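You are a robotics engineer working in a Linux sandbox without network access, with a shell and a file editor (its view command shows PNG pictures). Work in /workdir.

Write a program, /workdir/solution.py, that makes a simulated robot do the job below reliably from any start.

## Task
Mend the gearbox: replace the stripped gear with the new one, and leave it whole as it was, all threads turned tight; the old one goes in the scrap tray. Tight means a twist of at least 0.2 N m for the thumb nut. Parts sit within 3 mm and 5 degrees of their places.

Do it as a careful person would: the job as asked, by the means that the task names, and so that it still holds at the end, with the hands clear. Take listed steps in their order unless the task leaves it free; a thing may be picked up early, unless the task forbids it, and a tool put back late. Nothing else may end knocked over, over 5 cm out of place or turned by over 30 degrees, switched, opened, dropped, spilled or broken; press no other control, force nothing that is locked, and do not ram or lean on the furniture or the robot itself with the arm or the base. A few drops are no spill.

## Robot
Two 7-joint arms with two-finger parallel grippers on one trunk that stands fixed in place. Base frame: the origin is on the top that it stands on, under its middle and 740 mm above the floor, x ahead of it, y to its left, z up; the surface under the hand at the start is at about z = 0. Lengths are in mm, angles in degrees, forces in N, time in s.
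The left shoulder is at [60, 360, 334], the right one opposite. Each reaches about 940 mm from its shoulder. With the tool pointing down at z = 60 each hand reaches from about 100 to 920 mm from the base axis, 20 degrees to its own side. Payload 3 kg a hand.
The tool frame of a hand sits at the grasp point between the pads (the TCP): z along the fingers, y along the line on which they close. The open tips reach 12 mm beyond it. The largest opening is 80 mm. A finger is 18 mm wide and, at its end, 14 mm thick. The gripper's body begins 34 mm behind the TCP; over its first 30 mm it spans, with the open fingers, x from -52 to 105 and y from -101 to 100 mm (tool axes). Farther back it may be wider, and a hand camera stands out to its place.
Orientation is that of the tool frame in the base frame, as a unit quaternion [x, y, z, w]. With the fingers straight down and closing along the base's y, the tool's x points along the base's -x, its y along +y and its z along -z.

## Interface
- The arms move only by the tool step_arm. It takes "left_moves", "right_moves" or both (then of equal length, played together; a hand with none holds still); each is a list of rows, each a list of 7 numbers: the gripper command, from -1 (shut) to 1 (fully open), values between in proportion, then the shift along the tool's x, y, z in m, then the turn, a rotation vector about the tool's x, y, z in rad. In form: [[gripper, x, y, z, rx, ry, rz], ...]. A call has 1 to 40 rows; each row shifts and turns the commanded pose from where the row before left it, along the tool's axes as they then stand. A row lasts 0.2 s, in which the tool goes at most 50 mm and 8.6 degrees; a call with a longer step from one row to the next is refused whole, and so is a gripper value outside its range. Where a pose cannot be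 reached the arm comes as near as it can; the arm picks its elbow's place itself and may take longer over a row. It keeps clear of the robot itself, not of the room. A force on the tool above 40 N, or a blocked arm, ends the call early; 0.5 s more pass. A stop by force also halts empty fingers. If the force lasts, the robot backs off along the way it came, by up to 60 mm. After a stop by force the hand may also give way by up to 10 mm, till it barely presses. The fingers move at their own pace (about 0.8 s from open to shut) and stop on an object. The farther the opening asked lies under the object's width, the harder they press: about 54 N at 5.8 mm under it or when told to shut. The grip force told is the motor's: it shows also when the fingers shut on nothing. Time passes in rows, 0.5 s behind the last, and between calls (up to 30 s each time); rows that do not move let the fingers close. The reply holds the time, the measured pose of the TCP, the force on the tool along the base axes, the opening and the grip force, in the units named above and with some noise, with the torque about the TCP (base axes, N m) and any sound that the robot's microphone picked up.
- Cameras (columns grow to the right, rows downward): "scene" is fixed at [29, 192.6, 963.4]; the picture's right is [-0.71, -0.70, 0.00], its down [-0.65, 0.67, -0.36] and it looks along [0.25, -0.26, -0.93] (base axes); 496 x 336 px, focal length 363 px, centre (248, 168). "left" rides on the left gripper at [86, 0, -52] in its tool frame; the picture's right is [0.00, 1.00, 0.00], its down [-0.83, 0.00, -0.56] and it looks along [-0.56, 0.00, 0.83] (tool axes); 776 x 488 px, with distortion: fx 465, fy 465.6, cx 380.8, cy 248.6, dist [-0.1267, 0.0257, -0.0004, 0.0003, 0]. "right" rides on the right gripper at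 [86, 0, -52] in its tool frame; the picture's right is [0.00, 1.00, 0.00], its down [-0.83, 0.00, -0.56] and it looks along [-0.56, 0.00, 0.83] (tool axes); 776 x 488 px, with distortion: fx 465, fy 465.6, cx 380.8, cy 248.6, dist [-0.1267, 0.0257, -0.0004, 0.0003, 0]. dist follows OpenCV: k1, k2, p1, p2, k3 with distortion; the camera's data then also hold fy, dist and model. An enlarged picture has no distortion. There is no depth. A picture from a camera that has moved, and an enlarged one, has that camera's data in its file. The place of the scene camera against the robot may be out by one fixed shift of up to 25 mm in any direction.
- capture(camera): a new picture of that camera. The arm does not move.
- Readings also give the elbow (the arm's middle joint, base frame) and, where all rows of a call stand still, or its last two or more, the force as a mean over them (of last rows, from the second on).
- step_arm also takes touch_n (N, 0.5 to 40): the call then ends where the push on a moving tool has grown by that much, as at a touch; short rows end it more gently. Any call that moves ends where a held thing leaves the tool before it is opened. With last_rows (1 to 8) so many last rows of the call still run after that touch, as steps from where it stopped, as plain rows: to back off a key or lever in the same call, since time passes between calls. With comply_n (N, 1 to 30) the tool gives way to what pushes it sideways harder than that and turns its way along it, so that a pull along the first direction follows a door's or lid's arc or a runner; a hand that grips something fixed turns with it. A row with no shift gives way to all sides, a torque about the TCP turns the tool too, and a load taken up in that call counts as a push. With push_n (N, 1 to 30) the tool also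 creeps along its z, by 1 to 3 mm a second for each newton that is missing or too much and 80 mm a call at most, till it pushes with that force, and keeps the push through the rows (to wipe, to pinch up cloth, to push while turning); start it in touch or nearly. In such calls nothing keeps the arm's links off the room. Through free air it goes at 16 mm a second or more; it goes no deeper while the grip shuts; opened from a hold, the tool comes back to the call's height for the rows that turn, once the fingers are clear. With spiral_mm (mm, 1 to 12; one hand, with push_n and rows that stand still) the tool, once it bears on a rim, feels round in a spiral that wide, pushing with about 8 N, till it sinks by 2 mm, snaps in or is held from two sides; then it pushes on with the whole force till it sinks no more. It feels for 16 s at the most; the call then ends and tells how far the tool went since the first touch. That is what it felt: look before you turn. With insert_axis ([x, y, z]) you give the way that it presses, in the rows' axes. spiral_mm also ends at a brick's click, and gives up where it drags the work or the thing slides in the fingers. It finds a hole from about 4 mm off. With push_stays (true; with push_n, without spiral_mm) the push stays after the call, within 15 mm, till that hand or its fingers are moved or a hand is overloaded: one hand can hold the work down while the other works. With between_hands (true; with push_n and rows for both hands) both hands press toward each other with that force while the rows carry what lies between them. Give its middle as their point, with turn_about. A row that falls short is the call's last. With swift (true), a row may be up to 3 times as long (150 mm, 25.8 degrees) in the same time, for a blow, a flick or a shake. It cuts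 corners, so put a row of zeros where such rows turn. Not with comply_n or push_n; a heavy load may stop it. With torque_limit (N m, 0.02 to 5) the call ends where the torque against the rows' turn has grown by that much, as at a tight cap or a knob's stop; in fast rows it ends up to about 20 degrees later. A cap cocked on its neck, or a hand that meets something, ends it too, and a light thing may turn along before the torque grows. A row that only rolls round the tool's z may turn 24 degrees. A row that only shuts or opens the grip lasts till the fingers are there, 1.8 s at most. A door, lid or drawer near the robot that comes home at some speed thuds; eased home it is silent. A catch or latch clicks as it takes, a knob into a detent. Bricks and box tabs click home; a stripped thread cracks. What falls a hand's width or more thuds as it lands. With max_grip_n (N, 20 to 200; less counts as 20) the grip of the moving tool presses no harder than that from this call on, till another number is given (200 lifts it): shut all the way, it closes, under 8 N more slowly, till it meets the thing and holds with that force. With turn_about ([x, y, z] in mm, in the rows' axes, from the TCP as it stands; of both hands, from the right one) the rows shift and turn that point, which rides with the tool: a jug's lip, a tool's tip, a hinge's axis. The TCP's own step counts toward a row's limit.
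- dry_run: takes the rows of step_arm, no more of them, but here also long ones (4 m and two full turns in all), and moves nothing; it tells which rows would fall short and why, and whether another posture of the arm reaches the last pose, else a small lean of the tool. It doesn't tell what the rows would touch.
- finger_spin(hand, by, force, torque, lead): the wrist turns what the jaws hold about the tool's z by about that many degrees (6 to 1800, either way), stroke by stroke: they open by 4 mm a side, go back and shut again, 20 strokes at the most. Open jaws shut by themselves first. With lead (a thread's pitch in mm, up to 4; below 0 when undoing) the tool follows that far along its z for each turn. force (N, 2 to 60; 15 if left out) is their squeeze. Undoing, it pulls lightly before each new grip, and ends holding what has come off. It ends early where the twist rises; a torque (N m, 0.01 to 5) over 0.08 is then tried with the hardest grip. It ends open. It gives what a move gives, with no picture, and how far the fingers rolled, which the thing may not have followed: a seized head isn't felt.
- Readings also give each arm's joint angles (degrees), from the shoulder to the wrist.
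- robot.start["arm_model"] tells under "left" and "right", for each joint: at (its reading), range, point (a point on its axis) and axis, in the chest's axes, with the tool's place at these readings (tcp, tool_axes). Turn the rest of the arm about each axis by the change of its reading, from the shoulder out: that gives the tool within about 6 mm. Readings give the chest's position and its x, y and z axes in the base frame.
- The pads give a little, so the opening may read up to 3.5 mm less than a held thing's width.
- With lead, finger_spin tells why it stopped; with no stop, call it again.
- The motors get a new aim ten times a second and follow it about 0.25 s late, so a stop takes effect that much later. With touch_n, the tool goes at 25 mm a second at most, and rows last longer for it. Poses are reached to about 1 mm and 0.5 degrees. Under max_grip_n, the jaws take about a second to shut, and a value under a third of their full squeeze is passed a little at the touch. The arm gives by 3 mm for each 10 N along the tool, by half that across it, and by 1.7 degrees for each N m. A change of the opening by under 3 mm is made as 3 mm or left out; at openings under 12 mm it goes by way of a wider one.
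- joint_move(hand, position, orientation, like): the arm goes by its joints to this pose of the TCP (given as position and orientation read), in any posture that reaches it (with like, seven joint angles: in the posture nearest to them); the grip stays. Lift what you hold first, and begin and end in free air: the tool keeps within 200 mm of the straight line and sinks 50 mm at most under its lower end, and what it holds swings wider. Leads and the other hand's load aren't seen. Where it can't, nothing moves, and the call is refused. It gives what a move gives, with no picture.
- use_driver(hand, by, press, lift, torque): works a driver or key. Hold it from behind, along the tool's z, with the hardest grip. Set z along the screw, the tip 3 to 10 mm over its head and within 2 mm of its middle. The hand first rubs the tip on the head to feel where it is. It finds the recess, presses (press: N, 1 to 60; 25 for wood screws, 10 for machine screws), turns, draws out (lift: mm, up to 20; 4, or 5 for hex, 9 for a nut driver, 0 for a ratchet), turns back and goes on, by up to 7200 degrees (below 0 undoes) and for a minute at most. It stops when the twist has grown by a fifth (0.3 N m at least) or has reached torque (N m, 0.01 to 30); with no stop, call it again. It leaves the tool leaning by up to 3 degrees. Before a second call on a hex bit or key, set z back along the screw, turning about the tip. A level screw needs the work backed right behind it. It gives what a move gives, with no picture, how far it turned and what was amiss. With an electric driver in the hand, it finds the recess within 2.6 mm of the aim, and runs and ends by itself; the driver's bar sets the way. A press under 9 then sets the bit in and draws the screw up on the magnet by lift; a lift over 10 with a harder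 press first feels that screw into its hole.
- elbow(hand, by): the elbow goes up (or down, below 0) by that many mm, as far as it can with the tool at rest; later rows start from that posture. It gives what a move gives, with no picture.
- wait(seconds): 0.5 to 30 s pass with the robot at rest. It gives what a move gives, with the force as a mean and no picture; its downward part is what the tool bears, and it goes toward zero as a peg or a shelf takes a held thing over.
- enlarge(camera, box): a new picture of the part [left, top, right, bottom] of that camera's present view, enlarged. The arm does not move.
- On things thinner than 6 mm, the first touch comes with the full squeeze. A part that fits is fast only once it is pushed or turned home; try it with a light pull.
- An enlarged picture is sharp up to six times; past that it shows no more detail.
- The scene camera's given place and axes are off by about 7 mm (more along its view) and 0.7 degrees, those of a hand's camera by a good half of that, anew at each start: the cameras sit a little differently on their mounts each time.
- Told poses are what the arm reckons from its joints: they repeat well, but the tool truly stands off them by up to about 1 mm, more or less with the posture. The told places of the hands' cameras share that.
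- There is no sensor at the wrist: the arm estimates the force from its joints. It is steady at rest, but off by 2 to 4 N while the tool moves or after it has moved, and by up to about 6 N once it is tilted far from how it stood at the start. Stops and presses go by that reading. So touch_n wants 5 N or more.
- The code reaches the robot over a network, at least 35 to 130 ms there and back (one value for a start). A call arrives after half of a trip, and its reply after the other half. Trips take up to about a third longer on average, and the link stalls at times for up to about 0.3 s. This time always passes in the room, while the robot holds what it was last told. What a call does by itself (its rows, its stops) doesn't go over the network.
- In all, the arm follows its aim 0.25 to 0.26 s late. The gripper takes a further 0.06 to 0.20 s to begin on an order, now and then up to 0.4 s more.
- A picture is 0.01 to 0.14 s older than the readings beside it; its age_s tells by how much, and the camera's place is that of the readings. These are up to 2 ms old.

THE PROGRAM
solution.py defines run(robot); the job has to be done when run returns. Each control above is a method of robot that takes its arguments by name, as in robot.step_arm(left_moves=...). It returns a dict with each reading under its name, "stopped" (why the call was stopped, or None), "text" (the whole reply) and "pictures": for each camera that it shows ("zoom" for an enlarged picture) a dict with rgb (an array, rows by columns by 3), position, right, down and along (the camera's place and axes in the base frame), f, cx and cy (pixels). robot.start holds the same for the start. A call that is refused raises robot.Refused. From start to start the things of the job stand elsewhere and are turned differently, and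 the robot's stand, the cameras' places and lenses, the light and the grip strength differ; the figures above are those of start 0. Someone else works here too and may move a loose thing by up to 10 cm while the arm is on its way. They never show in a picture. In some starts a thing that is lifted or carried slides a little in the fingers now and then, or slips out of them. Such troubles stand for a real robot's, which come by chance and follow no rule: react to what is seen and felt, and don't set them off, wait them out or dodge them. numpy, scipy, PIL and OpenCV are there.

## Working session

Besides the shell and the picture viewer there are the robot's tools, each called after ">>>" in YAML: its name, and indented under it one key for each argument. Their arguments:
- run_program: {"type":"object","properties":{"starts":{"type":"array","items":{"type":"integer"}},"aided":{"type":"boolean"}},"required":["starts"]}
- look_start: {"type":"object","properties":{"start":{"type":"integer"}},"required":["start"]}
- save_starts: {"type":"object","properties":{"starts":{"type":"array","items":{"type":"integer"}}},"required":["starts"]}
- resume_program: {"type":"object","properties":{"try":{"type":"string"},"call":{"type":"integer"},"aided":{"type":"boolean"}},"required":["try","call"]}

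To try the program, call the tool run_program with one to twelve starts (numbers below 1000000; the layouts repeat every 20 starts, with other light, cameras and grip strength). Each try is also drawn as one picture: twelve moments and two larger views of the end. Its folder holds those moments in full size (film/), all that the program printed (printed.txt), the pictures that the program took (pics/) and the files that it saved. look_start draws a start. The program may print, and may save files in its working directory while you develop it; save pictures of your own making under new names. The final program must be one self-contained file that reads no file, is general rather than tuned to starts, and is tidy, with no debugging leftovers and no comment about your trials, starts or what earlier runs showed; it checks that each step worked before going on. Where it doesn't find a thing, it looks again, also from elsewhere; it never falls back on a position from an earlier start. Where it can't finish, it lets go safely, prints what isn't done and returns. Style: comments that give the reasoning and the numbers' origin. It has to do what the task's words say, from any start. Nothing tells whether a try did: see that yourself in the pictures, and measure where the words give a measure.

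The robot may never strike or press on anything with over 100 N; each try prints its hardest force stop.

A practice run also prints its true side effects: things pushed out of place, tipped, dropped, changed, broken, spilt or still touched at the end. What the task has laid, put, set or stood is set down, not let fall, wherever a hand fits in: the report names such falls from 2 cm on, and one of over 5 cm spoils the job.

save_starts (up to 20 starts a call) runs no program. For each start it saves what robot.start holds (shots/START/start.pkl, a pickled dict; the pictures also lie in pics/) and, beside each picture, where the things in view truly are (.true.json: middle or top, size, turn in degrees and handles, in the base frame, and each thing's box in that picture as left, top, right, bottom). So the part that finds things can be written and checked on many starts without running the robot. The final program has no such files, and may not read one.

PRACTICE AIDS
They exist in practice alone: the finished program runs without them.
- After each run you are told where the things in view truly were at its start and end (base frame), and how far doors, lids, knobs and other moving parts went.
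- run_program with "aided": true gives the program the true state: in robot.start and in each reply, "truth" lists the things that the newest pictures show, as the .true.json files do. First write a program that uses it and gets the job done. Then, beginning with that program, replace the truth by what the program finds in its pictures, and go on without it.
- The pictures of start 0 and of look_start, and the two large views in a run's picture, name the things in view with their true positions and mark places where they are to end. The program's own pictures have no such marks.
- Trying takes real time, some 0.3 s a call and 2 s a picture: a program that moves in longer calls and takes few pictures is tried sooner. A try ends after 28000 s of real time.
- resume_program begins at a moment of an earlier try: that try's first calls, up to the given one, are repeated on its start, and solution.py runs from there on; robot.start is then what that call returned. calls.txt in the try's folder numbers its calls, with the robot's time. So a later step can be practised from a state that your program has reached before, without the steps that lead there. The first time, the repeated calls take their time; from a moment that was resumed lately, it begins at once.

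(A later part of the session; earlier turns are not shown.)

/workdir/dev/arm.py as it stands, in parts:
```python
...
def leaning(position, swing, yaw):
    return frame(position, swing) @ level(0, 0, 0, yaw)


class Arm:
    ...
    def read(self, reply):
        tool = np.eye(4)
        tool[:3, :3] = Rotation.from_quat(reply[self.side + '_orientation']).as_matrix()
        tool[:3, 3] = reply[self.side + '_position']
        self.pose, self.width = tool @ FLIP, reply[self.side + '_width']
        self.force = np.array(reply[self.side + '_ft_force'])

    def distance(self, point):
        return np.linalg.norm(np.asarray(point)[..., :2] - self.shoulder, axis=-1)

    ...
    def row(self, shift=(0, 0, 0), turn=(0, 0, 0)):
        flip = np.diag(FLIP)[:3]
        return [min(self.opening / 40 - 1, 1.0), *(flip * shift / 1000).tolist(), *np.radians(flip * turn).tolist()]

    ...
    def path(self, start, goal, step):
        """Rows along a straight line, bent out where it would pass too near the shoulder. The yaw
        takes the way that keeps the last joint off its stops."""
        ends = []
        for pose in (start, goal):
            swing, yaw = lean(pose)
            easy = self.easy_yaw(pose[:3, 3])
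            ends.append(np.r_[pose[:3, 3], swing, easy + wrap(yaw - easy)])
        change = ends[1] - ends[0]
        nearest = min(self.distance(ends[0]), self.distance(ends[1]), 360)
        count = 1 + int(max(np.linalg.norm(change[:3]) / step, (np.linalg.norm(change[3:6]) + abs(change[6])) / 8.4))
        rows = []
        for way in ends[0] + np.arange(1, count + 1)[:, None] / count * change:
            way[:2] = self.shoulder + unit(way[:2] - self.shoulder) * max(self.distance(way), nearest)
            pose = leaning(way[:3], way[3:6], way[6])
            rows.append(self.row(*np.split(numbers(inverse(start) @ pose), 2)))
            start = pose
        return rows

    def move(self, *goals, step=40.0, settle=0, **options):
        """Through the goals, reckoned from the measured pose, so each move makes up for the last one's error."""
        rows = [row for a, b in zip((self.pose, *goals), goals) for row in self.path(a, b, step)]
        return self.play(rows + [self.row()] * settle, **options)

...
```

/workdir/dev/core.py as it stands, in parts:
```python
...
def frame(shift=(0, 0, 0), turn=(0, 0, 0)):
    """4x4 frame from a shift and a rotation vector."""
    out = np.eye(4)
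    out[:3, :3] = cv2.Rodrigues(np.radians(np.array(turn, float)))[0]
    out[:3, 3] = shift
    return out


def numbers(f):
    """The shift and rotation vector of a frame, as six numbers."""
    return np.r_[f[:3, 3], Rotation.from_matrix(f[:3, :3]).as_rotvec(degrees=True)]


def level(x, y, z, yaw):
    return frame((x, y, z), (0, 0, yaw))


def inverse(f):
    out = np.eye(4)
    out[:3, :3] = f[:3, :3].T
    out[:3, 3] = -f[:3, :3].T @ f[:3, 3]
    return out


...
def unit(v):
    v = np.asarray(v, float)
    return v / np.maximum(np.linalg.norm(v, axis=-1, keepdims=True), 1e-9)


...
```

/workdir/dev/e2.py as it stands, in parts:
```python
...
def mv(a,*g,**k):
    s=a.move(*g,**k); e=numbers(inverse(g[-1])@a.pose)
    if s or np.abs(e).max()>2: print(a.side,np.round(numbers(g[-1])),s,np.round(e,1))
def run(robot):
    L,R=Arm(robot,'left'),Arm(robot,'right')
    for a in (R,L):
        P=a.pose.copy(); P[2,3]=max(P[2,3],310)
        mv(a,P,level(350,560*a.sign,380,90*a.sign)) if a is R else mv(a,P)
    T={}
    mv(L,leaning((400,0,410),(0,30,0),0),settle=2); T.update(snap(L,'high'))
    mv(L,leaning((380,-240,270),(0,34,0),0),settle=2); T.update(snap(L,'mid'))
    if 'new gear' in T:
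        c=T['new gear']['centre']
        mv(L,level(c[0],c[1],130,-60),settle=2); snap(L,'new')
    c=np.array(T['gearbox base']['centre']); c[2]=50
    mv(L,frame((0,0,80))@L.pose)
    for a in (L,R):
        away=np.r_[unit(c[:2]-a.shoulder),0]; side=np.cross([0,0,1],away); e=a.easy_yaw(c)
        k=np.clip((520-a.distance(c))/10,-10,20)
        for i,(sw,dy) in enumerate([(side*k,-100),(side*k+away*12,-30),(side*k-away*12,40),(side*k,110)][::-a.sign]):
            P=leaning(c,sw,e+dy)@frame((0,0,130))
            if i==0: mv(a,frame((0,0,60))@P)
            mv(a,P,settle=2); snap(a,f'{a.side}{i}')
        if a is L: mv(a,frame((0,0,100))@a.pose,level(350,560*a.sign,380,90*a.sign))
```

>>> run_program:
  starts: [0,1,2,3,4,5,6,7,8,9,12,13]
  aided: true

```text
start 0: the program ran to its end; ended at 54 s after 28 calls; force stops 0; side effects: none; picture: runs/017_start0/film.png
truly, at the start (base frame, mm): gearbox base middle [291.0, 16.0, 39.0], turned -97.0 degrees; red gear middle [298.0, 79.0, 44.0], turned -97.0 degrees; new gear middle [248.0, -216.0, 24.0], turned 51.0 degrees; blue gear middle [289.0, -1.0, 49.0], turned -97.0 degrees; green gear middle [284.0, -45.0, 49.0], turned -97.0 degrees; clear cover middle [291.0, 16.0, 70.0], turned -97.0 degrees; thumb nut middle [303.0, 118.0, 72.0], turned -97.0 degrees; thumb nut middle [279.0, -85.0, 72.0], turned -97.0 degrees; stripped gear middle [297.0, 39.0, 44.0], turned -97.0 degrees; scrap top [287.0, 300.0, 4.0], turned -101.0 degrees; gearbox leaflet middle [543.0, 17.0, 133.0], turned -89.0 degrees; scrap tray middle [287.0, 300.0, 14.0], turned -101.0 degrees; gear board middle [285.0, -222.0, 12.0], turned -55.0 degrees
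truly, at the end (base frame, mm): gearbox base middle [291.0, 16.0, 39.0], turned -97.0 degrees; red gear middle [298.0, 79.0, 44.0], turned -97.0 degrees; new gear middle [248.0, -216.0, 24.0], turned 51.0 degrees; blue gear middle [289.0, -1.0, 49.0], turned -97.0 degrees; green gear middle [284.0, -45.0, 49.0], turned -97.0 degrees; clear cover middle [291.0, 16.0, 70.0], turned -97.0 degrees; thumb nut middle [303.0, 118.0, 72.0], turned -97.0 degrees; thumb nut middle [279.0, -85.0, 72.0], turned -97.0 degrees; stripped gear middle [297.0, 39.0, 44.0], turned -97.0 degrees; scrap top [287.0, 300.0, 4.0], turned -101.0 degrees; gearbox leaflet middle [543.0, 17.0, 133.0], turned -89.0 degrees; gear board middle [285.0, -222.0, 12.0], turned -55.0 degrees; scrap tray middle [287.0, 300.0, 14.0], turned -101.0 degrees
left [350. 560. 380.   0.   0.  90.] None [-0.6  2.8  1.7 -0.1 -0.1  0.3]
right [300.  31. 239.  -7.   4.   3.] None [-1.1 -0.3  2.8  0.4  0.1 -0.1]

start 1: the program ran to its end; ended at 56 s after 28 calls; force stops 0; side effects: none; picture: runs/017_start1/film.png
truly, at the start (base frame, mm): gearbox base middle [285.0, 112.0, 39.0], turned -119.0 degrees; red gear middle [315.0, 167.0, 44.0], turned -119.0 degrees; new gear middle [301.0, -129.0, 24.0], turned 167.0 degrees; blue gear middle [276.0, 97.0, 49.0], turned -119.0 degrees; green gear middle [255.0, 57.0, 49.0], turned -119.0 degrees; clear cover middle [285.0, 112.0, 70.0], turned -119.0 degrees; thumb nut middle [334.0, 201.0, 72.0], turned -119.0 degrees; thumb nut middle [235.0, 22.0, 72.0], turned -119.0 degrees; stripped gear middle [298.0, 130.0, 44.0], turned -119.0 degrees; scrap top [284.0, 372.0, 4.0], turned -90.0 degrees; gearbox leaflet middle [544.0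, 120.0, 133.0], turned -91.0 degrees; scrap tray middle [284.0, 372.0, 14.0], turned -90.0 degrees; gear board middle [318.0, -80.0, 12.0], turned -90.0 degrees
truly, at the end (base frame, mm): gearbox base middle [285.0, 112.0, 39.0], turned -119.0 degrees; red gear middle [315.0, 167.0, 44.0], turned -119.0 degrees; new gear middle [301.0, -129.0, 24.0], turned 167.0 degrees; blue gear middle [276.0, 97.0, 49.0], turned -119.0 degrees; green gear middle [255.0, 57.0, 49.0], turned -119.0 degrees; clear cover middle [285.0, 112.0, 70.0], turned -119.0 degrees; thumb nut middle [334.0, 201.0, 72.0], turned -119.0 degrees; thumb nut middle [235.0, 22.0, 72.0], turned -119.0 degrees; stripped gear middle [298.0, 130.0, 44.0], turned -119.0 degrees; scrap top [284.0, 372.0, 4.0], turned -90.0 degrees; gear board middle [318.0, -80.0, 12.0], turned -90.0 degrees; gearbox leaflet middle [544.0, 120.0, 133.0], turned -91.0 degrees; scrap tray middle [284.0, 372.0, 14.0], turned -90.0 degrees
left [350. 560. 380.   0.   0.  90.] None [ 0.1 -2.8  0.1  0.4 -0.1 -0.2]
right [285. 111. 240.   0.  -0.  10.] None [ 0.8 -0.8  2.7  0.2  0.1 -0.2]

start 2: the program ran to its end; ended at 55 s after 28 calls; force stops 0; side effects: none; picture: runs/017_start2/film.png
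truly, at the start (base frame, mm): gearbox base middle [316.0, 56.0, 39.0], turned -116.0 degrees; red gear middle [344.0, 113.0, 44.0], turned -116.0 degrees; new gear middle [224.0, -170.0, 23.0], turned -14.0 degrees; blue gear middle [308.0, 41.0, 49.0], turned -116.0 degrees; green gear middle [288.0, 1.0, 49.0], turned -116.0 degrees; clear cover middle [316.0, 56.0, 70.0], turned -116.0 degrees; thumb nut middle [361.0, 148.0, 72.0], turned -116.0 degrees; thumb nut middle [271.0, -35.0, 72.0], turned -116.0 degrees; stripped gear middle [329.0, 76.0, 44.0], turned -116.0 degrees; scrap top [273.0, 289.0, 4.0], turned -62.0 degrees; gearbox leaflet middle [526.0, 41.0, 133.0], turned -88.0 degrees; scrap tray middle [273.0, 289.0, 14.0], turned -62.0 degrees; gear board middle [218.0, -227.0, 12.0], turned -107.0 degrees
truly, at the end (base frame, mm): gearbox base middle [316.0, 56.0, 39.0], turned -116.0 degrees; red gear middle [344.0, 113.0, 44.0], turned -116.0 degrees; new gear middle [224.0, -170.0, 23.0], turned -14.0 degrees; blue gear middle [308.0, 41.0, 49.0], turned -116.0 degrees; green gear middle [288.0, 1.0, 49.0], turned -116.0 degrees; clear cover middle [316.0, 56.0, 70.0], turned -116.0 degrees; thumb nut middle [361.0, 148.0, 72.0], turned -116.0 degrees; thumb nut middle [271.0, -35.0, 72.0], turned -116.0 degrees; stripped gear middle [329.0, 76.0, 44.0], turned -116.0 degrees; scrap top [273.0, 289.0, 4.0], turned -62.0 degrees; gearbox leaflet middle [526.0, 41.0, 133.0], turned -88.0 degrees; scrap tray middle [273.0, 289.0, 14.0], turned -62.0 degrees; gear board middle [218.0, -227.0, 12.0], turned -107.0 degrees

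start 3: the program ran to its end; ended at 52 s after 28 calls; force stops 0; side effects: none; picture: runs/017_start3/film.png
truly, at the start (base frame, mm): gearbox base middle [316.0, 31.0, 39.0], turned -75.0 degrees; red gear middle [300.0, 92.0, 44.0], turned -75.0 degrees; new gear middle [278.0, -172.0, 24.0], turned -58.0 degrees; blue gear middle [321.0, 15.0, 49.0], turned -75.0 degrees; green gear middle [332.0, -28.0, 49.0], turned -75.0 degrees; clear cover middle [316.0, 31.0, 70.0], turned -75.0 degrees; thumb nut middle [290.0, 130.0, 72.0], turned -75.0 degrees; stripped gear middle [313.0, 54.0, 44.0], turned -75.0 degrees; scrap top [297.0, 280.0, 4.0], turned -69.0 degrees; gearbox leaflet middle [519.0, -40.0, 133.0], turned -89.0 degrees; scrap tray middle [297.0, 280.0, 14.0], turned -69.0 degrees; gear board middle [226.0, -182.0, 12.0], turned -103.0 degrees
truly, at the end (base frame, mm): gearbox base middle [316.0, 31.0, 39.0], turned -75.0 degrees; red gear middle [300.0, 92.0, 44.0], turned -75.0 degrees; new gear middle [278.0, -172.0, 24.0], turned -58.0 degrees; blue gear middle [321.0, 15.0, 49.0], turned -75.0 degrees; green gear middle [332.0, -28.0, 49.0], turned -75.0 degrees; clear cover middle [316.0, 31.0, 70.0], turned -75.0 degrees; thumb nut middle [290.0, 130.0, 72.0], turned -75.0 degrees; thumb nut middle [343.0, -67.0, 72.0], turned -75.0 degrees; stripped gear middle [313.0, 54.0, 44.0], turned -75.0 degrees; scrap top [297.0, 280.0, 4.0], turned -69.0 degrees; gearbox leaflet middle [519.0, -40.0, 133.0], turned -89.0 degrees; scrap tray middle [297.0, 280.0, 14.0], turned -69.0 degrees; gear board middle [226.0, -182.0, 12.0], turned -103.0 degrees
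right [323.  41. 239.  -4.   3.   2.] None [-4.2 -0.1 -4.1 -0.3  0.4  0.6]

start 4: the program ran to its end; ended at 53 s after 28 calls; force stops 0; side effects: none; picture: runs/017_start4/film.png
truly, at the start (base frame, mm): gearbox base middle [305.0, 7.0, 39.0], turned -72.0 degrees; red gear middle [285.0, 67.0, 44.0], turned -72.0 degrees; new gear middle [341.0, -213.0, 22.0], turned 167.0 degrees; blue gear middle [310.0, -9.0, 49.0], turned -72.0 degrees; green gear middle [324.0, -52.0, 49.0], turned -72.0 degrees; clear cover middle [305.0, 7.0, 70.0], turned -72.0 degrees; thumb nut middle [273.0, 104.0, 72.0], turned -72.0 degrees; thumb nut middle [337.0, -90.0, 72.0], turned -72.0 degrees; stripped gear middle [300.0, 29.0, 44.0], turned -72.0 degrees; scrap top [343.0, 295.0, 4.0], turned -74.0 degrees; gear board middle [353.0, -277.0, 12.0], turned -57.0 degrees; gearbox leaflet middle [588.0, 23.0, 133.0], turned -82.0 degrees; scrap tray middle [343.0, 295.0, 14.0], turned -74.0 degrees
truly, at the end (base frame, mm): gearbox base middle [305.0, 7.0, 39.0], turned -72.0 degrees; red gear middle [285.0, 67.0, 44.0], turned -72.0 degrees; new gear middle [341.0, -213.0, 22.0], turned 167.0 degrees; blue gear middle [310.0, -9.0, 49.0], turned -72.0 degrees; green gear middle [324.0, -52.0, 49.0], turned -72.0 degrees; clear cover middle [305.0, 7.0, 70.0], turned -72.0 degrees; thumb nut middle [273.0, 104.0, 72.0], turned -72.0 degrees; thumb nut middle [337.0, -90.0, 72.0], turned -72.0 degrees; stripped gear middle [300.0, 29.0, 44.0], turned -72.0 degrees; scrap top [343.0, 295.0, 4.0], turned -74.0 degrees; gearbox leaflet middle [588.0, 23.0, 133.0], turned -82.0 degrees; scrap tray middle [343.0, 295.0, 14.0], turned -74.0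 degrees; gear board middle [353.0, -277.0, 12.0], turned -57.0 degrees
right [315.  22. 239.  -6.   4.   1.] None [-0.1 -1.  -2.9 -0.3  0.2 -0.1]

start 5: the program ran to its end; ended at 54 s after 28 calls; force stops 1, the hardest at 46 N; side effects: none; picture: runs/017_start5/film.png
truly, at the start (base frame, mm): gearbox base middle [300.0, -17.0, 39.0], turned -90.0 degrees; red gear middle [300.0, 46.0, 44.0], turned -90.0 degrees; new gear middle [304.0, -328.0, 24.0], turned -122.0 degrees; blue gear middle [300.0, -34.0, 49.0], turned -90.0 degrees; green gear middle [299.0, -79.0, 49.0], turned -90.0 degrees; clear cover middle [300.0, -17.0, 70.0], turned -90.0 degrees; thumb nut middle [300.0, 85.0, 72.0], turned -90.0 degrees; thumb nut middle [299.0, -119.0, 72.0], turned -90.0 degrees; stripped gear middle [303.0, 6.0, 44.0], turned -90.0 degrees; scrap top [303.0, 205.0, 4.0], turned -72.0 degrees; gearbox leaflet middle [590.0, -7.0, 133.0], turned -84.0 degrees; gear board middle [353.0, -316.0, 12.0], turned -126.0 degrees; scrap tray middle [303.0, 205.0, 14.0], turned -72.0 degrees
truly, at the end (base frame, mm): gearbox base middle [300.0, -17.0, 39.0], turned -90.0 degrees; red gear middle [300.0, 46.0, 44.0], turned -90.0 degrees; new gear middle [304.0, -328.0, 24.0], turned -122.0 degrees; blue gear middle [300.0, -34.0, 49.0], turned -90.0 degrees; green gear middle [299.0, -79.0, 49.0], turned -90.0 degrees; clear cover middle [300.0, -17.0, 70.0], turned -90.0 degrees; thumb nut middle [300.0, 85.0, 72.0], turned -90.0 degrees; thumb nut middle [299.0, -119.0, 72.0], turned -90.0 degrees; stripped gear middle [303.0, 6.0, 44.0], turned -90.0 degrees; scrap top [303.0, 205.0, 4.0], turned -72.0 degrees; scrap tray middle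 [303.0, 205.0, 14.0], turned -72.0 degrees; gearbox leaflet middle [590.0, -7.0, 133.0], turned -84.0 degrees; gear board middle [353.0, -316.0, 12.0], turned -126.0 degrees
left [350. 560. 380.   0.   0.  90.] stopped in row 39 (left hand): the force on the tool passed its limit at 46 N (the readings are from after the stop); the commanded pose is now the measured one [-10.9  -7.2  -1.1   1.5  -1.6  -1.3]

start 6: the program crashed; ended at 37 s after 20 calls; force stops 1, the hardest at 40 N; side effects: none; picture: runs/017_start6/film.png
truly, at the start (base frame, mm): gearbox base middle [193.0, -118.0, 39.0], turned -60.0 degrees; red gear middle [161.0, -64.0, 44.0], turned -60.0 degrees; new gear middle [348.0, -356.0, 24.0], turned 68.0 degrees; blue gear middle [201.0, -133.0, 49.0], turned -60.0 degrees; green gear middle [224.0, -172.0, 49.0], turned -60.0 degrees; clear cover middle [193.0, -118.0, 70.0], turned -60.0 degrees; thumb nut middle [142.0, -30.0, 72.0], turned -60.0 degrees; thumb nut middle [244.0, -206.0, 72.0], turned -60.0 degrees; stripped gear middle [184.0, -97.0, 44.0], turned -60.0 degrees; scrap top [292.0, 165.0, 4.0], turned -115.0 degrees; gearbox leaflet middle [579.0, -122.0, 133.0], turned -91.0 degrees; gear board middle [333.0, -328.0, 12.0], turned -82.0 degrees
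truly, at the end (base frame, mm): gearbox base middle [193.0, -118.0, 39.0], turned -60.0 degrees; red gear middle [161.0, -64.0, 44.0], turned -60.0 degrees; new gear middle [348.0, -356.0, 24.0], turned 68.0 degrees; blue gear middle [201.0, -133.0, 49.0], turned -60.0 degrees; green gear middle [224.0, -172.0, 49.0], turned -60.0 degrees; clear cover middle [193.0, -118.0, 70.0], turned -60.0 degrees; thumb nut middle [142.0, -30.0, 72.0], turned -60.0 degrees; thumb nut middle [244.0, -206.0, 72.0], turned -60.0 degrees; stripped gear middle [184.0, -97.0, 44.0], turned -60.0 degrees; scrap top [292.0, 165.0, 4.0], turned -115.0 degrees; gear board middle [333.0, -328.0, 12.0], turned -82.0 degrees
left [ 194. -123.  240.    2.    1.   -9.] None [ 0.1 -1.2  2.2 -0.2  0.1 -0.3]
left [350. 560. 380.   0.   0.  90.] stopped in row 36 (left hand): the force on the tool passed its limit at 40 N (the readings are from after the stop); the commanded pose is now the measured one [-100.2  -47.3  -15.6    0.4   -0.3  -54.1]
Traceback (most recent call last):
  File "solution.py", line 451, in run
    if i==0: mv(a,frame((0,0,60))@P)
             ~~^^^^^^^^^^^^^^^^^^^^^
  File "solution.py", line 431, in mv
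    s=a.move(*g,**k); e=numbers(inverse(g[-1])@a.pose)
  File "solution.py", line 414, in move
    return self.play(rows + [self.row()] * settle, **options)
           ~~~~~~~~~^^^^^^^^^^^^^^^^^^^^^^^^^^^^^^^^^^^^^^^^^
  File "solution.py", line 387, in play
    reply = self.robot.step_arm(**{self.side + '_moves': rows[first:first + 40]}, **options)
Refused: row 7 steps farther than a row can; nothing moved

start 7: the program ran to its end; ended at 53 s after 28 calls; force stops 1, the hardest at 46 N; side effects: none; picture: runs/017_start7/film.png
truly, at the start (base frame, mm): gearbox base middle [361.0, -71.0, 39.0], turned -89.0 degrees; red gear middle [360.0, -8.0, 44.0], turned -89.0 degrees; new gear middle [294.0, -332.0, 21.0], turned 121.0 degrees; blue gear middle [361.0, -88.0, 49.0], turned -89.0 degrees; green gear middle [362.0, -133.0, 49.0], turned -89.0 degrees; clear cover middle [361.0, -71.0, 70.0], turned -89.0 degrees; thumb nut middle [359.0, 31.0, 72.0], turned -89.0 degrees; thumb nut middle [363.0, -173.0, 72.0], turned -89.0 degrees; stripped gear middle [364.0, -48.0, 44.0], turned -89.0 degrees; scrap top [296.0, 192.0, 4.0], turned -113.0 degrees; gear board middle [353.0, -271.0, 12.0], turned -89.0 degrees; gearbox leaflet middle [575.0, -79.0, 133.0], turned -92.0 degrees; scrap tray middle [296.0, 192.0, 14.0], turned -113.0 degrees
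truly, at the end (base frame, mm): gearbox base middle [361.0, -71.0, 39.0], turned -89.0 degrees; red gear middle [360.0, -8.0, 44.0], turned -89.0 degrees; new gear middle [294.0, -332.0, 21.0], turned 121.0 degrees; blue gear middle [361.0, -88.0, 49.0], turned -89.0 degrees; green gear middle [362.0, -133.0, 49.0], turned -89.0 degrees; clear cover middle [361.0, -71.0, 70.0], turned -89.0 degrees; thumb nut middle [359.0, 31.0, 72.0], turned -89.0 degrees; thumb nut middle [363.0, -173.0, 72.0], turned -89.0 degrees; stripped gear middle [364.0, -48.0, 44.0], turned -89.0 degrees; scrap top [296.0, 192.0, 4.0], turned -113.0 degrees; gearbox leaflet middle [575.0, -79.0, 133.0], turned -92.0 degrees; gear board middle [353.0, -271.0, 12.0], turned -89.0 degrees; scrap tray middle [296.0, 192.0, 14.0], turned -113.0 degrees
left [350. 560. 380.   0.   0.  90.] stopped in row 38 (left hand): the force on the tool passed its limit at 46 N (the readings are from after the stop); the commanded pose is now the measured one [-11.1  -9.   -1.4   1.   -1.6  -1.9]

start 8: the program crashed; ended at 36 s after 20 calls; force stops 0; side effects: none; picture: runs/017_start8/film.png
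truly, at the start (base frame, mm): gearbox base middle [263.0, -23.0, 39.0], turned -141.0 degrees; red gear middle [312.0, 16.0, 44.0], turned -141.0 degrees; new gear middle [404.0, -227.0, 24.0], turned -128.0 degrees; blue gear middle [250.0, -34.0, 49.0], turned -141.0 degrees; green gear middle [215.0, -63.0, 49.0], turned -141.0 degrees; clear cover middle [263.0, -23.0, 70.0], turned -141.0 degrees; thumb nut middle [343.0, 41.0, 72.0], turned -141.0 degrees; thumb nut middle [184.0, -88.0, 72.0], turned -141.0 degrees; stripped gear middle [283.0, -11.0, 44.0], turned -141.0 degrees; scrap top [346.0, 279.0, 4.0], turned -122.0 degrees; gearbox leaflet middle [607.0, -15.0, 133.0], turned -87.0 degrees; gear board middle [398.0, -222.0, 12.0], turned -128.0 degrees; scrap tray middle [346.0, 279.0, 14.0], turned -122.0 degrees
truly, at the end (base frame, mm): gearbox base middle [263.0, -23.0, 39.0], turned -141.0 degrees; red gear middle [312.0, 16.0, 44.0], turned -141.0 degrees; new gear middle [404.0, -227.0, 24.0], turned -128.0 degrees; blue gear middle [250.0, -34.0, 49.0], turned -141.0 degrees; green gear middle [215.0, -63.0, 49.0], turned -141.0 degrees; clear cover middle [263.0, -23.0, 70.0], turned -141.0 degrees; thumb nut middle [343.0, 41.0, 72.0], turned -141.0 degrees; thumb nut middle [184.0, -88.0, 72.0], turned -141.0 degrees; stripped gear middle [283.0, -11.0, 44.0], turned -141.0 degrees; scrap top [346.0, 279.0, 4.0], turned -122.0 degrees
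left [350. 560. 380.   0.   0.  90.] None [ 0.9  3.2  0.4 -0.2 -0.1  0.4]
Traceback (most recent call last):
  File "solution.py", line 451, in run
    if i==0: mv(a,frame((0,0,60))@P)
             ~~^^^^^^^^^^^^^^^^^^^^^
  File "solution.py", line 431, in mv
    s=a.move(*g,**k); e=numbers(inverse(g[-1])@a.pose)
  File "solution.py", line 414, in move
    return self.play(rows + [self.row()] * settle, **options)
           ~~~~~~~~~^^^^^^^^^^^^^^^^^^^^^^^^^^^^^^^^^^^^^^^^^
  File "solution.py", line 387, in play
    reply = self.robot.step_arm(**{self.side + '_moves': rows[first:first + 40]}, **options)
Refused: row 6 steps farther than a row can; nothing moved

start 9: the program ran to its end; ended at 51 s after 28 calls; force stops 1, the hardest at 44 N; side effects: none; picture: runs/017_start9/film.png
truly, at the start (base frame, mm): gearbox base middle [322.0, -80.0, 39.0], turned -68.0 degrees; red gear middle [299.0, -22.0, 44.0], turned -68.0 degrees; new gear middle [408.0, -317.0, 23.0], turned 14.0 degrees; blue gear middle [328.0, -96.0, 49.0], turned -68.0 degrees; green gear middle [345.0, -138.0, 49.0], turned -68.0 degrees; clear cover middle [322.0, -80.0, 70.0], turned -68.0 degrees; thumb nut middle [284.0, 15.0, 72.0], turned -68.0 degrees; thumb nut middle [360.0, -175.0, 72.0], turned -68.0 degrees; stripped gear middle [316.0, -58.0, 44.0], turned -68.0 degrees; scrap top [311.0, 172.0, 4.0], turned 35.0 degrees; gearbox leaflet middle [602.0, 4.0, 133.0], turned -97.0 degrees; gear board middle [343.0, -319.0, 12.0], turned -71.0 degrees; scrap tray middle [311.0, 172.0, 14.0], turned 35.0 degrees
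truly, at the end (base frame, mm): gearbox base middle [322.0, -80.0, 39.0], turned -68.0 degrees; red gear middle [299.0, -22.0, 44.0], turned -68.0 degrees; new gear middle [408.0, -317.0, 23.0], turned 14.0 degrees; blue gear middle [328.0, -96.0, 49.0], turned -68.0 degrees; green gear middle [345.0, -138.0, 49.0], turned -68.0 degrees; clear cover middle [322.0, -80.0, 70.0], turned -68.0 degrees; thumb nut middle [284.0, 15.0, 72.0], turned -68.0 degrees; thumb nut middle [360.0, -175.0, 72.0], turned -68.0 degrees; stripped gear middle [316.0, -58.0, 44.0], turned -68.0 degrees; scrap top [311.0, 172.0, 4.0], turned 35.0 degrees; gearbox leaflet middle [602.0, 4.0, 133.0], turned -97.0 degrees; scrap tray middle [311.0, 172.0, 14.0], turned 35.0 degrees; gear board middle [343.0, -319.0, 12.0], turned -71.0 degrees
left [350. 560. 380.   0.   0.  90.] stopped in row 39 (left hand): the force on the tool passed its limit at 44 N (the readings are from after the stop); the commanded pose is now the measured one [-11.9  -8.7  -4.2   1.1  -1.1  -3. ]

start 12: the program crashed; ended at 36 s after 20 calls; force stops 0; side effects: none; picture: runs/017_start12/film.png
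truly, at the start (base frame, mm): gearbox base middle [259.0, -2.0, 39.0], turned -168.0 degrees; red gear middle [320.0, 12.0, 44.0], turned -168.0 degrees; new gear middle [434.0, -240.0, 22.0], turned -8.0 degrees; blue gear middle [242.0, -5.0, 49.0], turned -168.0 degrees; green gear middle [198.0, -15.0, 49.0], turned -168.0 degrees; clear cover middle [259.0, -2.0, 70.0], turned -168.0 degrees; thumb nut middle [358.0, 20.0, 72.0], turned -168.0 degrees; thumb nut middle [159.0, -23.0, 72.0], turned -168.0 degrees; stripped gear middle [282.0, 0.0, 44.0], turned -168.0 degrees; scrap top [298.0, 244.0, 4.0], turned -152.0 degrees; gearbox leaflet middle [603.0, 71.0, 133.0], turned -95.0 degrees; gear board middle [394.0, -185.0, 12.0], turned -127.0 degrees; scrap tray middle [298.0, 244.0, 14.0], turned -152.0 degrees
truly, at the end (base frame, mm): gearbox base middle [259.0, -2.0, 39.0], turned -168.0 degrees; red gear middle [320.0, 12.0, 44.0], turned -168.0 degrees; new gear middle [434.0, -240.0, 22.0], turned -8.0 degrees; blue gear middle [242.0, -5.0, 49.0], turned -168.0 degrees; green gear middle [198.0, -15.0, 49.0], turned -168.0 degrees; clear cover middle [259.0, -2.0, 70.0], turned -168.0 degrees; thumb nut middle [358.0, 20.0, 72.0], turned -168.0 degrees; thumb nut middle [159.0, -23.0, 72.0], turned -168.0 degrees; stripped gear middle [282.0, 0.0, 44.0], turned -168.0 degrees; scrap top [298.0, 244.0, 4.0], turned -152.0 degrees
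left [350. 560. 380.   0.   0.  90.] None [-0.6 -2.1  2.1  0.1 -0.2  0.4]
Traceback (most recent call last):
  File "solution.py", line 451, in run
    if i==0: mv(a,frame((0,0,60))@P)
             ~~^^^^^^^^^^^^^^^^^^^^^
  File "solution.py", line 431, in mv
    s=a.move(*g,**k); e=numbers(inverse(g[-1])@a.pose)
  File "solution.py", line 414, in move
    return self.play(rows + [self.row()] * settle, **options)
           ~~~~~~~~~^^^^^^^^^^^^^^^^^^^^^^^^^^^^^^^^^^^^^^^^^
  File "solution.py", line 387, in play
    reply = self.robot.step_arm(**{self.side + '_moves': rows[first:first + 40]}, **options)
Refused: row 7 steps farther than a row can; nothing moved

start 13: the program ran to its end; ended at 54 s after 28 calls; force stops 0; side effects: none; picture: runs/017_start13/film.png
truly, at the start (base frame, mm): gearbox base middle [410.0, 38.0, 39.0], turned -99.0 degrees; red gear middle [420.0, 101.0, 44.0], turned -99.0 degrees; new gear middle [306.0, -244.0, 24.0], turned 21.0 degrees; blue gear middle [407.0, 22.0, 49.0], turned -99.0 degrees; green gear middle [400.0, -23.0, 49.0], turned -99.0 degrees; clear cover middle [410.0, 38.0, 70.0], turned -99.0 degrees; thumb nut middle [426.0, 139.0, 72.0], turned -99.0 degrees; thumb nut middle [394.0, -62.0, 72.0], turned -99.0 degrees; stripped gear middle [416.0, 61.0, 44.0], turned -99.0 degrees; scrap top [291.0, 282.0, 4.0], turned -114.0 degrees; gearbox leaflet middle [610.0, -35.0, 133.0], turned -85.0 degrees; gear board middle [348.0, -223.0, 12.0], turned -109.0 degrees; scrap tray middle [291.0, 282.0, 14.0], turned -114.0 degrees
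truly, at the end (base frame, mm): gearbox base middle [410.0, 38.0, 39.0], turned -99.0 degrees; red gear middle [420.0, 101.0, 44.0], turned -99.0 degrees; new gear middle [306.0, -244.0, 24.0], turned 21.0 degrees; blue gear middle [407.0, 22.0, 49.0], turned -99.0 degrees; green gear middle [400.0, -23.0, 49.0], turned -99.0 degrees; clear cover middle [410.0, 38.0, 70.0], turned -99.0 degrees; thumb nut middle [426.0, 139.0, 72.0], turned -99.0 degrees; thumb nut middle [394.0, -62.0, 72.0], turned -99.0 degrees; stripped gear middle [416.0, 61.0, 44.0], turned -99.0 degrees; scrap top [291.0, 282.0, 4.0], turned -114.0 degrees; gearbox leaflet middle [610.0, -35.0, 133.0], turned -85.0 degrees; gear board middle [348.0, -223.0, 12.0], turned -109.0 degrees; scrap tray middle [291.0, 282.0, 14.0], turned -114.0 degrees
right [409.  36. 240.   1.  -1.  -6.] None [-0.9 -0.4 -2.1 -0.1  0.2 -0.1]
```

```bash
cd /workdir; python - <<'E'
import cv2,glob,numpy as np
ims=[cv2.resize(cv2.imread(f),(517,325),interpolation=cv2.INTER_AREA) for f in sorted(glob.glob('runs/017*/x_high.png'))]
cv2.imwrite('dev/v.png',np.vstack([np.hstack(ims[i:i+3]) for i in range(0,12,3)]))
E
```

```text
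(no output)
```

View /workdir/dev/v.png

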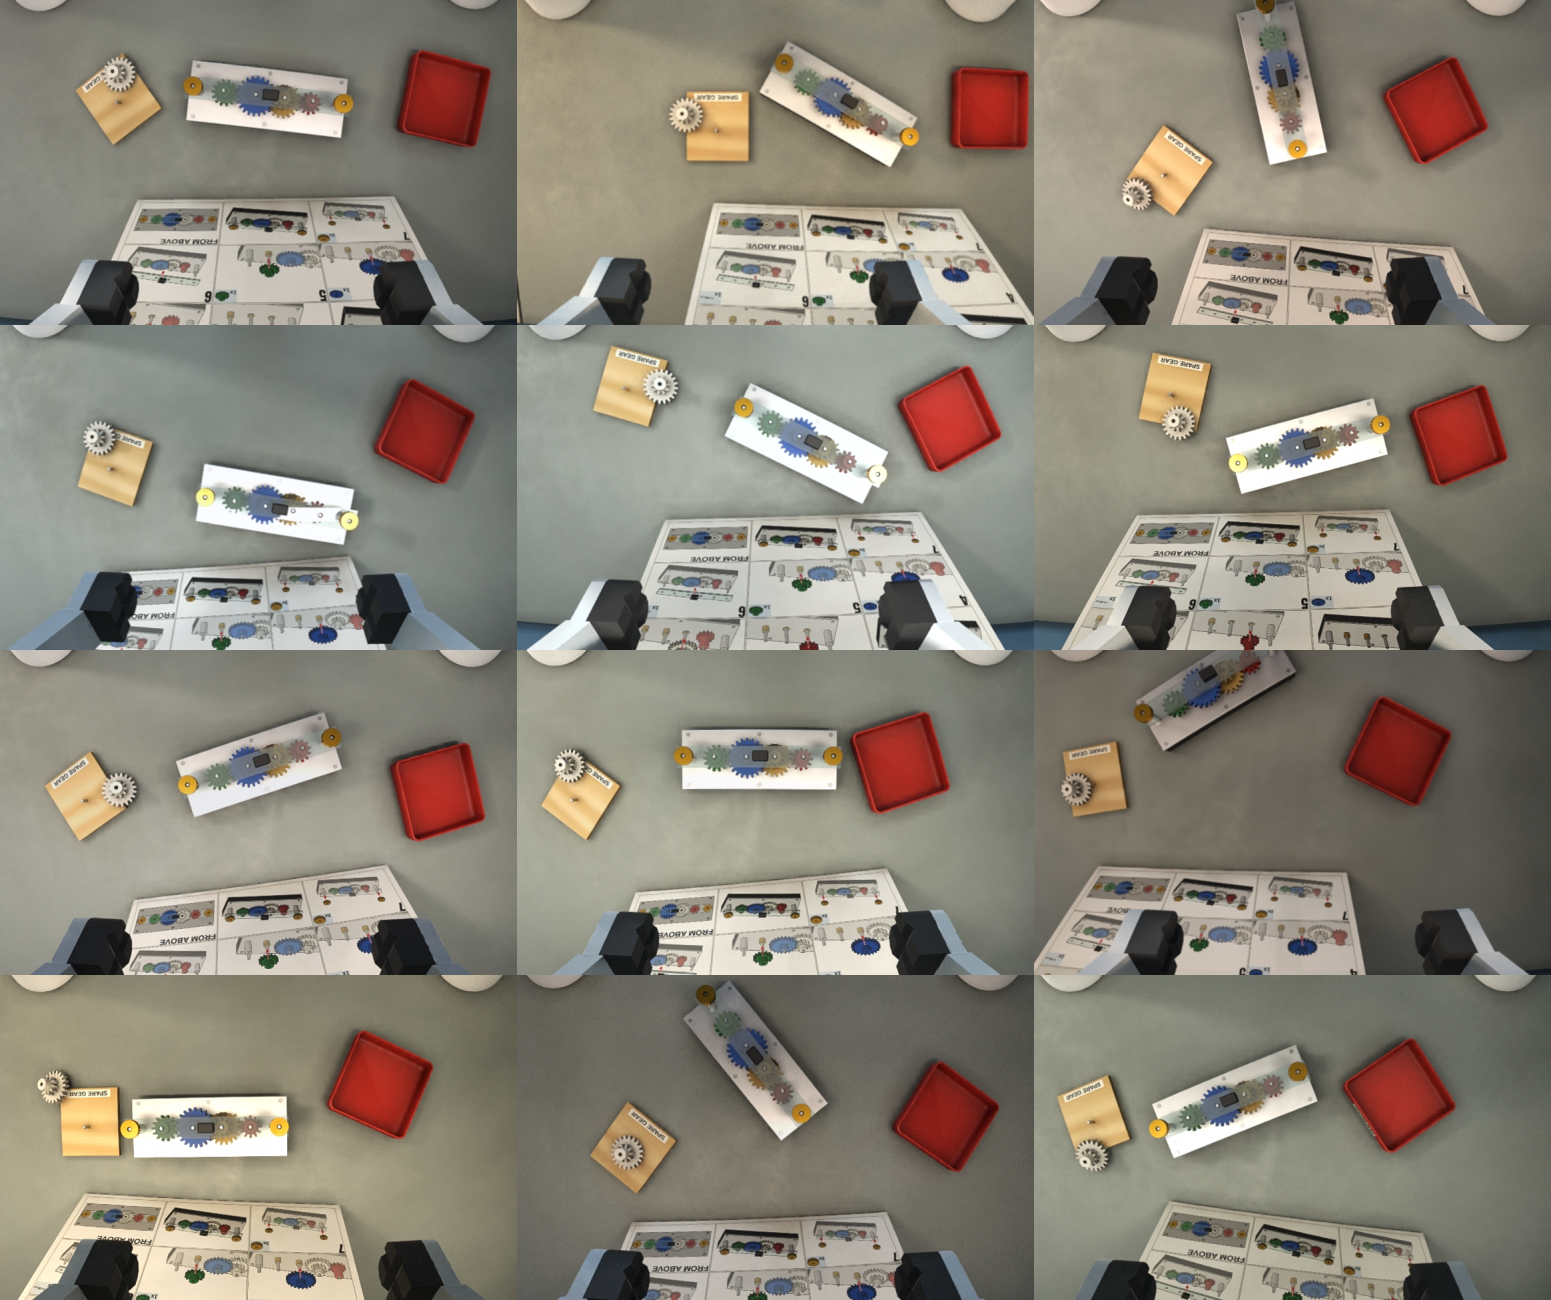

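```bash
cd /workdir && python - <<'E'
s=open('dev/arm.py').read()
a=s.index("        count = 1 + int(max(")
b=s.index("    def move(")
s=s[:a]+'''        ways = ends[0] + np.linspace(0, 1, 200)[:, None] * change
        outward = unit(ways[:, :2] - self.shoulder)
        ways[:, :2] = self.shoulder + outward * np.maximum(self.distance(ways), nearest)[:, None]
        d = np.diff(ways, axis=0)  # a row turns by 8.6 degrees at most
        turn = np.hypot(np.linalg.norm(d[:, 3:6], axis=1), d[:, 6]) * 1.05
        cost = np.r_[0, np.cumsum(np.maximum(np.linalg.norm(d[:, :3], axis=1) / step, turn / 8.2) + 1e-6)]
        rows = []
        for share in np.linspace(0, cost[-1], 2 + int(cost[-1]))[1:]:
            way = [np.interp(share, cost, column) for column in ways.T]
            pose = leaning(way[:3], way[3:6], way[6])
            rows.append(self.row(*np.split(numbers(inverse(start) @ pose), 2)))
            start = pose
        return rows

'''+s[b:]
s=s.replace("""        self.force = np.array(reply[self.side + '_ft_force'])
""","""        self.force = np.array(reply[self.side + '_ft_force'])
        self.elbow, self.joints = np.array(reply[self.side + '_elbow']), np.array(reply[self.side + '_joint angles'])
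""")
open('dev/arm.py','w').write(s)
s=open('dev/e2.py').read()
s=s.replace("    if s or np.abs(e).max()>2: print(a.side,np.round(numbers(g[-1])),s,np.round(e,1))","    print(a.side,np.round(numbers(g[-1])),(s or '')[:60],np.round(a.elbow),np.round(a.joints))")
s=s.replace("level(350,560*a.sign,380,90*a.sign))\n","frame((0,0,101))@a.pose)\n").replace("        if a is L: mv(a,frame((0,0,100))@a.pose,frame((0,0,101))@a.pose)\n","""        mv(a,frame((0,0,100))@a.pose)
        r=robot.elbow(hand=a.side,by=300); a.read(r); print('elbow',r['time_s'],a.elbow,a.joints,r['stopped'])
        mv(a,level(380,100*a.sign,300,0)); mv(a,level(400,480*a.sign,400,0))
""")
open('dev/e2.py','w').write("import numpy as np; np.set_printoptions(suppress=True,linewidth=200)\n"+s)
E
cat dev/core.py dev/arm.py dev/e2.py > solution.py
```

```text
(no output)
```

>>> run_program:
  starts: [6,12]
  aided: true

```text
start 6: the program ran to its end; ended at 66 s after 35 calls; force stops 1, the hardest at 40 N; side effects: none; picture: runs/018_start6/film.png
truly, at the start (base frame, mm): gearbox base middle [193.0, -118.0, 39.0], turned -60.0 degrees; red gear middle [161.0, -64.0, 44.0], turned -60.0 degrees; new gear middle [348.0, -356.0, 24.0], turned 68.0 degrees; blue gear middle [201.0, -133.0, 49.0], turned -60.0 degrees; green gear middle [224.0, -172.0, 49.0], turned -60.0 degrees; clear cover middle [193.0, -118.0, 70.0], turned -60.0 degrees; thumb nut middle [142.0, -30.0, 72.0], turned -60.0 degrees; thumb nut middle [244.0, -206.0, 72.0], turned -60.0 degrees; stripped gear middle [184.0, -97.0, 44.0], turned -60.0 degrees; scrap top [292.0, 165.0, 4.0], turned -115.0 degrees; gearbox leaflet middle [579.0, -122.0, 133.0], turned -91.0 degrees; gear board middle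 [333.0, -328.0, 12.0], turned -82.0 degrees
truly, at the end (base frame, mm): gearbox base middle [193.0, -118.0, 39.0], turned -60.0 degrees; red gear middle [161.0, -64.0, 44.0], turned -60.0 degrees; new gear middle [348.0, -356.0, 24.0], turned 68.0 degrees; blue gear middle [201.0, -133.0, 49.0], turned -60.0 degrees; green gear middle [224.0, -172.0, 49.0], turned -60.0 degrees; clear cover middle [193.0, -118.0, 70.0], turned -60.0 degrees; thumb nut middle [142.0, -30.0, 72.0], turned -60.0 degrees; thumb nut middle [244.0, -206.0, 72.0], turned -60.0 degrees; stripped gear middle [184.0, -97.0, 44.0], turned -60.0 degrees; scrap top [292.0, 165.0, 4.0], turned -115.0 degrees; gear board middle [333.0, -328.0, 12.0], turned -82.0 degrees
right [ 350. -560.  380.    0.    0.  -90.]  [ -22. -258.  633.] [-45. -38.   9. 147.   6.  71.  50.]
left [561. -67. 310.   0.   0.   0.]  [206. 244. 602.] [36. 20.  5. 94. -2. 65. 42.]
left [400.   0. 410.   0.  30.   0.]  [139. 299. 645.] [ 32.   3.   7. 102.  18.  99.  38.]
left [ 380. -240.  270.    0.   34.    0.]  [236. 157. 519.] [45. 41. 14. 69. 18. 90. 54.]
left [ 348. -356.  130.    0.    0.  -60.]  [197.  84. 444.] [ 60.  56.  13.  63. -12.  63.  13.]
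left [ 348. -356.  210.   -0.    0.  -60.]  [191.  94. 471.] [ 60.  51.  13.  60. -11.  70.  12.]
left [ 194. -123.  240.    2.    1.   -9.]  [ 82. 280. 650.] [ 61.   0.  13. 133.  -0.  49.  65.]
left [ 194. -123.  180.    2.    1.   -9.]  [100. 248. 638.] [ 61.   7.  13. 135.  -2.  41.  66.]
left [ 220. -116.  177.   -9.   10.  -79.]  [118. 250. 636.] [ 50.   8.  19. 134.  13.  43. -20.]
left [ 168. -130.  177.   16.    3. -149.]  [ 96. 239. 635.] [ 61.   8.  19. 133. -21.  45. -54.]
left [ 194. -123.  180.    2.   -3.  141.]  [108. 251. 638.] [  48.    7.   26.  135.   -5.   41. -142.]
left [ 194. -123.  280.    2.   -2.  141.]  [ 68. 296. 654.] [  47.   -4.   27.  130.    2.   55. -146.]
elbow 30.8 [ 69.1 295.9 653.9] [  47.3   -3.7   26.9  130.1    2.    55.4 -146.5] None
left [380. 100. 300.   0.   0.   0.]  [ -9. 331. 652.] [  9. -24.  29. 146.  14.  57.  29.]
left [400. 480. 400.   0.   0.   0.] stopped in row 11 (left hand): the force on the tool passed  [-60. 353. 638.] [ -8. -36.  -6. 144.  -3.  71. -12.]
right [214. -79. 232. -17.  11.   6.]  [ -68. -316.  631.] [ 10. -31.  52. 152.  22.  71.  35.]
right [214. -79. 172. -17.  11.   6.]  [ -20. -297.  644.] [  5. -21.  58. 155.  20.  59.  39.]
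right [237. -92. 169.   3.  25.  75.]  [  42. -310.  656.] [ 14. -12.  40. 154.  19.  59. -38.]
right [191. -67. 169. -10.  29. 144.]  [  13. -315.  654.] [ 24. -14.  47. 155.   1.  57. -79.]
right [ 214.  -79.  172.  -19.  -18. -142.]  [  38. -327.  658.] [  34.  -13.   29.  156.    7.   56. -161.]
right [ 214.  -79.  271.  -19.  -18. -142.]  [ -22. -371.  650.] [  34.  -26.   26.  150.   10.   75. -164.]
elbow 57.4 [   7.  -388.   654.8] [  47.2  -24.2   13.5  149.7    5.1   74.  -159.6] None
right [ 380. -100.  300.    0.    0.    0.]  [ -22. -314.  647.] [  2. -26.  36. 146.  18.  57.  25.]
right [ 400. -480.  400.    0.    0.    0.]  [ -52. -326.  639.] [-18. -36.  -2. 142.  -1.  73. -19.]

start 12: the program ran to its end; ended at 64 s after 35 calls; force stops 0; side effects: none; picture: runs/018_start12/film.png
truly, at the start (base frame, mm): gearbox base middle [259.0, -2.0, 39.0], turned -168.0 degrees; red gear middle [320.0, 12.0, 44.0], turned -168.0 degrees; new gear middle [434.0, -240.0, 22.0], turned -8.0 degrees; blue gear middle [242.0, -5.0, 49.0], turned -168.0 degrees; green gear middle [198.0, -15.0, 49.0], turned -168.0 degrees; clear cover middle [259.0, -2.0, 70.0], turned -168.0 degrees; thumb nut middle [358.0, 20.0, 72.0], turned -168.0 degrees; thumb nut middle [159.0, -23.0, 72.0], turned -168.0 degrees; stripped gear middle [282.0, 0.0, 44.0], turned -168.0 degrees; scrap top [298.0, 244.0, 4.0], turned -152.0 degrees; gearbox leaflet middle [603.0, 71.0, 133.0], turned -95.0 degrees; gear board middle [394.0, -185.0, 12.0], turned -127.0 degrees; scrap tray middle [298.0, 244.0, 14.0], turned -152.0 degrees
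truly, at the end (base frame, mm): gearbox base middle [259.0, -2.0, 39.0], turned -168.0 degrees; red gear middle [320.0, 12.0, 44.0], turned -168.0 degrees; new gear middle [434.0, -240.0, 22.0], turned -8.0 degrees; blue gear middle [242.0, -5.0, 49.0], turned -168.0 degrees; green gear middle [198.0, -15.0, 49.0], turned -168.0 degrees; clear cover middle [259.0, -2.0, 70.0], turned -168.0 degrees; thumb nut middle [358.0, 20.0, 72.0], turned -168.0 degrees; thumb nut middle [159.0, -23.0, 72.0], turned -168.0 degrees; stripped gear middle [282.0, 0.0, 44.0], turned -168.0 degrees; scrap top [298.0, 244.0, 4.0], turned -152.0 degrees
right [ 350. -560.  380.    0.    0.  -90.]  [ -68. -327.  633.] [-21. -38. -11. 146.  -7.  71.  62.]
left [601. 283. 337.   0.   0.   0.]  [140. 349. 651.] [  4.  -0.   4. 118.   0.  62.   8.]
left [400.   0. 410.   0.  30.   0.]  [139. 303. 646.] [ 19.   3.  20. 103.  18.  98.  38.]
left [ 380. -240.  270.    0.   34.    0.]  [253. 166. 512.] [38. 43. 25. 68. 12. 90. 57.]
left [ 434. -240.  130.    0.    0.  -60.]  [248. 159. 510.] [ 41.  44.  22.  88. -19.  52.   9.]
left [ 435. -240.  211.    0.    0.  -60.]  [232. 175. 541.] [ 40.  37.  24.  86. -16.  60.   7.]
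left [271. -23. 238.  10.   5.   4.]  [ 72. 310. 657.] [ 38.  -6.  23. 138.   3.  58.  63.]
left [271. -23. 178.  10.   5.   4.]  [105. 284. 649.] [ 38.   1.  23. 141.  -0.  49.  65.]
left [294. -10. 175.  -6.  16. -66.]  [119. 286. 647.] [ 33.   2.  22. 140.  13.  51. -21.]
left [ 247.  -36.  175.   14.   15. -135.]  [101. 275. 647.] [ 39.   2.  29. 140. -15.  51. -57.]
left [271. -23. 178.  10. -11. 153.]  [104. 285. 649.] [  34.    1.   27.  141.   -1.   49. -145.]
left [271. -24. 278.  10. -11. 153.]  [ 52. 321. 658.] [  34.  -10.   26.  136.    5.   64. -149.]
elbow 29.1 [ 53.1 320.9 658.2] [  34.3  -10.3   26.3  135.5    4.6   64.7 -148.9] None
left [380. 100. 300.   0.   0.   0.]  [-23. 311. 646.] [  0. -27.  37. 145.  19.  58.  25.]
left [400. 480. 400.   0.   0.   0.]  [-55. 327. 638.] [-17. -36.  -2. 143.  -1.  73. -19.]
right [271.  20. 238.  -9.   6.   6.]  [  67. -306.  656.] [ 28.  -7.  33. 138.   4.  58.  52.]
right [271.  20. 178.  -9.   6.   6.]  [ 104. -286.  649.] [ 28.   1.  33. 141.  -0.  49.  55.]
right [294.   7. 175.   7.  16.  75.]  [ 120. -288.  647.] [ 23.   2.  31. 140.  12.  51. -31.]
right [248.  33. 175. -13.  18. 145.]  [ 103. -277.  647.] [ 30.   2.  38. 140. -16.  52. -67.]
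right [ 271.   20.  178.  -11.  -10. -144.]  [ 105. -286.  649.] [  25.    1.   36.  141.   -1.   49. -154.]
right [ 271.   20.  277.  -11.  -10. -144.]  [  43. -317.  657.] [  26.  -12.   34.  136.    7.   65. -160.]
elbow 55.0 [  43.9 -316.   656.9] [  25.8  -11.3   34.2  135.6    6.5   65.1 -160.3] None
right [ 380. -100.  300.    0.    0.    0.]  [ -46. -274.  631.] [-12. -32.  49. 145.  28.  61.  17.]
right [ 400. -480.  400.    0.    0.    0.]  [ -40. -291.  637.] [-29. -36.   8. 142.   5.  74. -24.]
```

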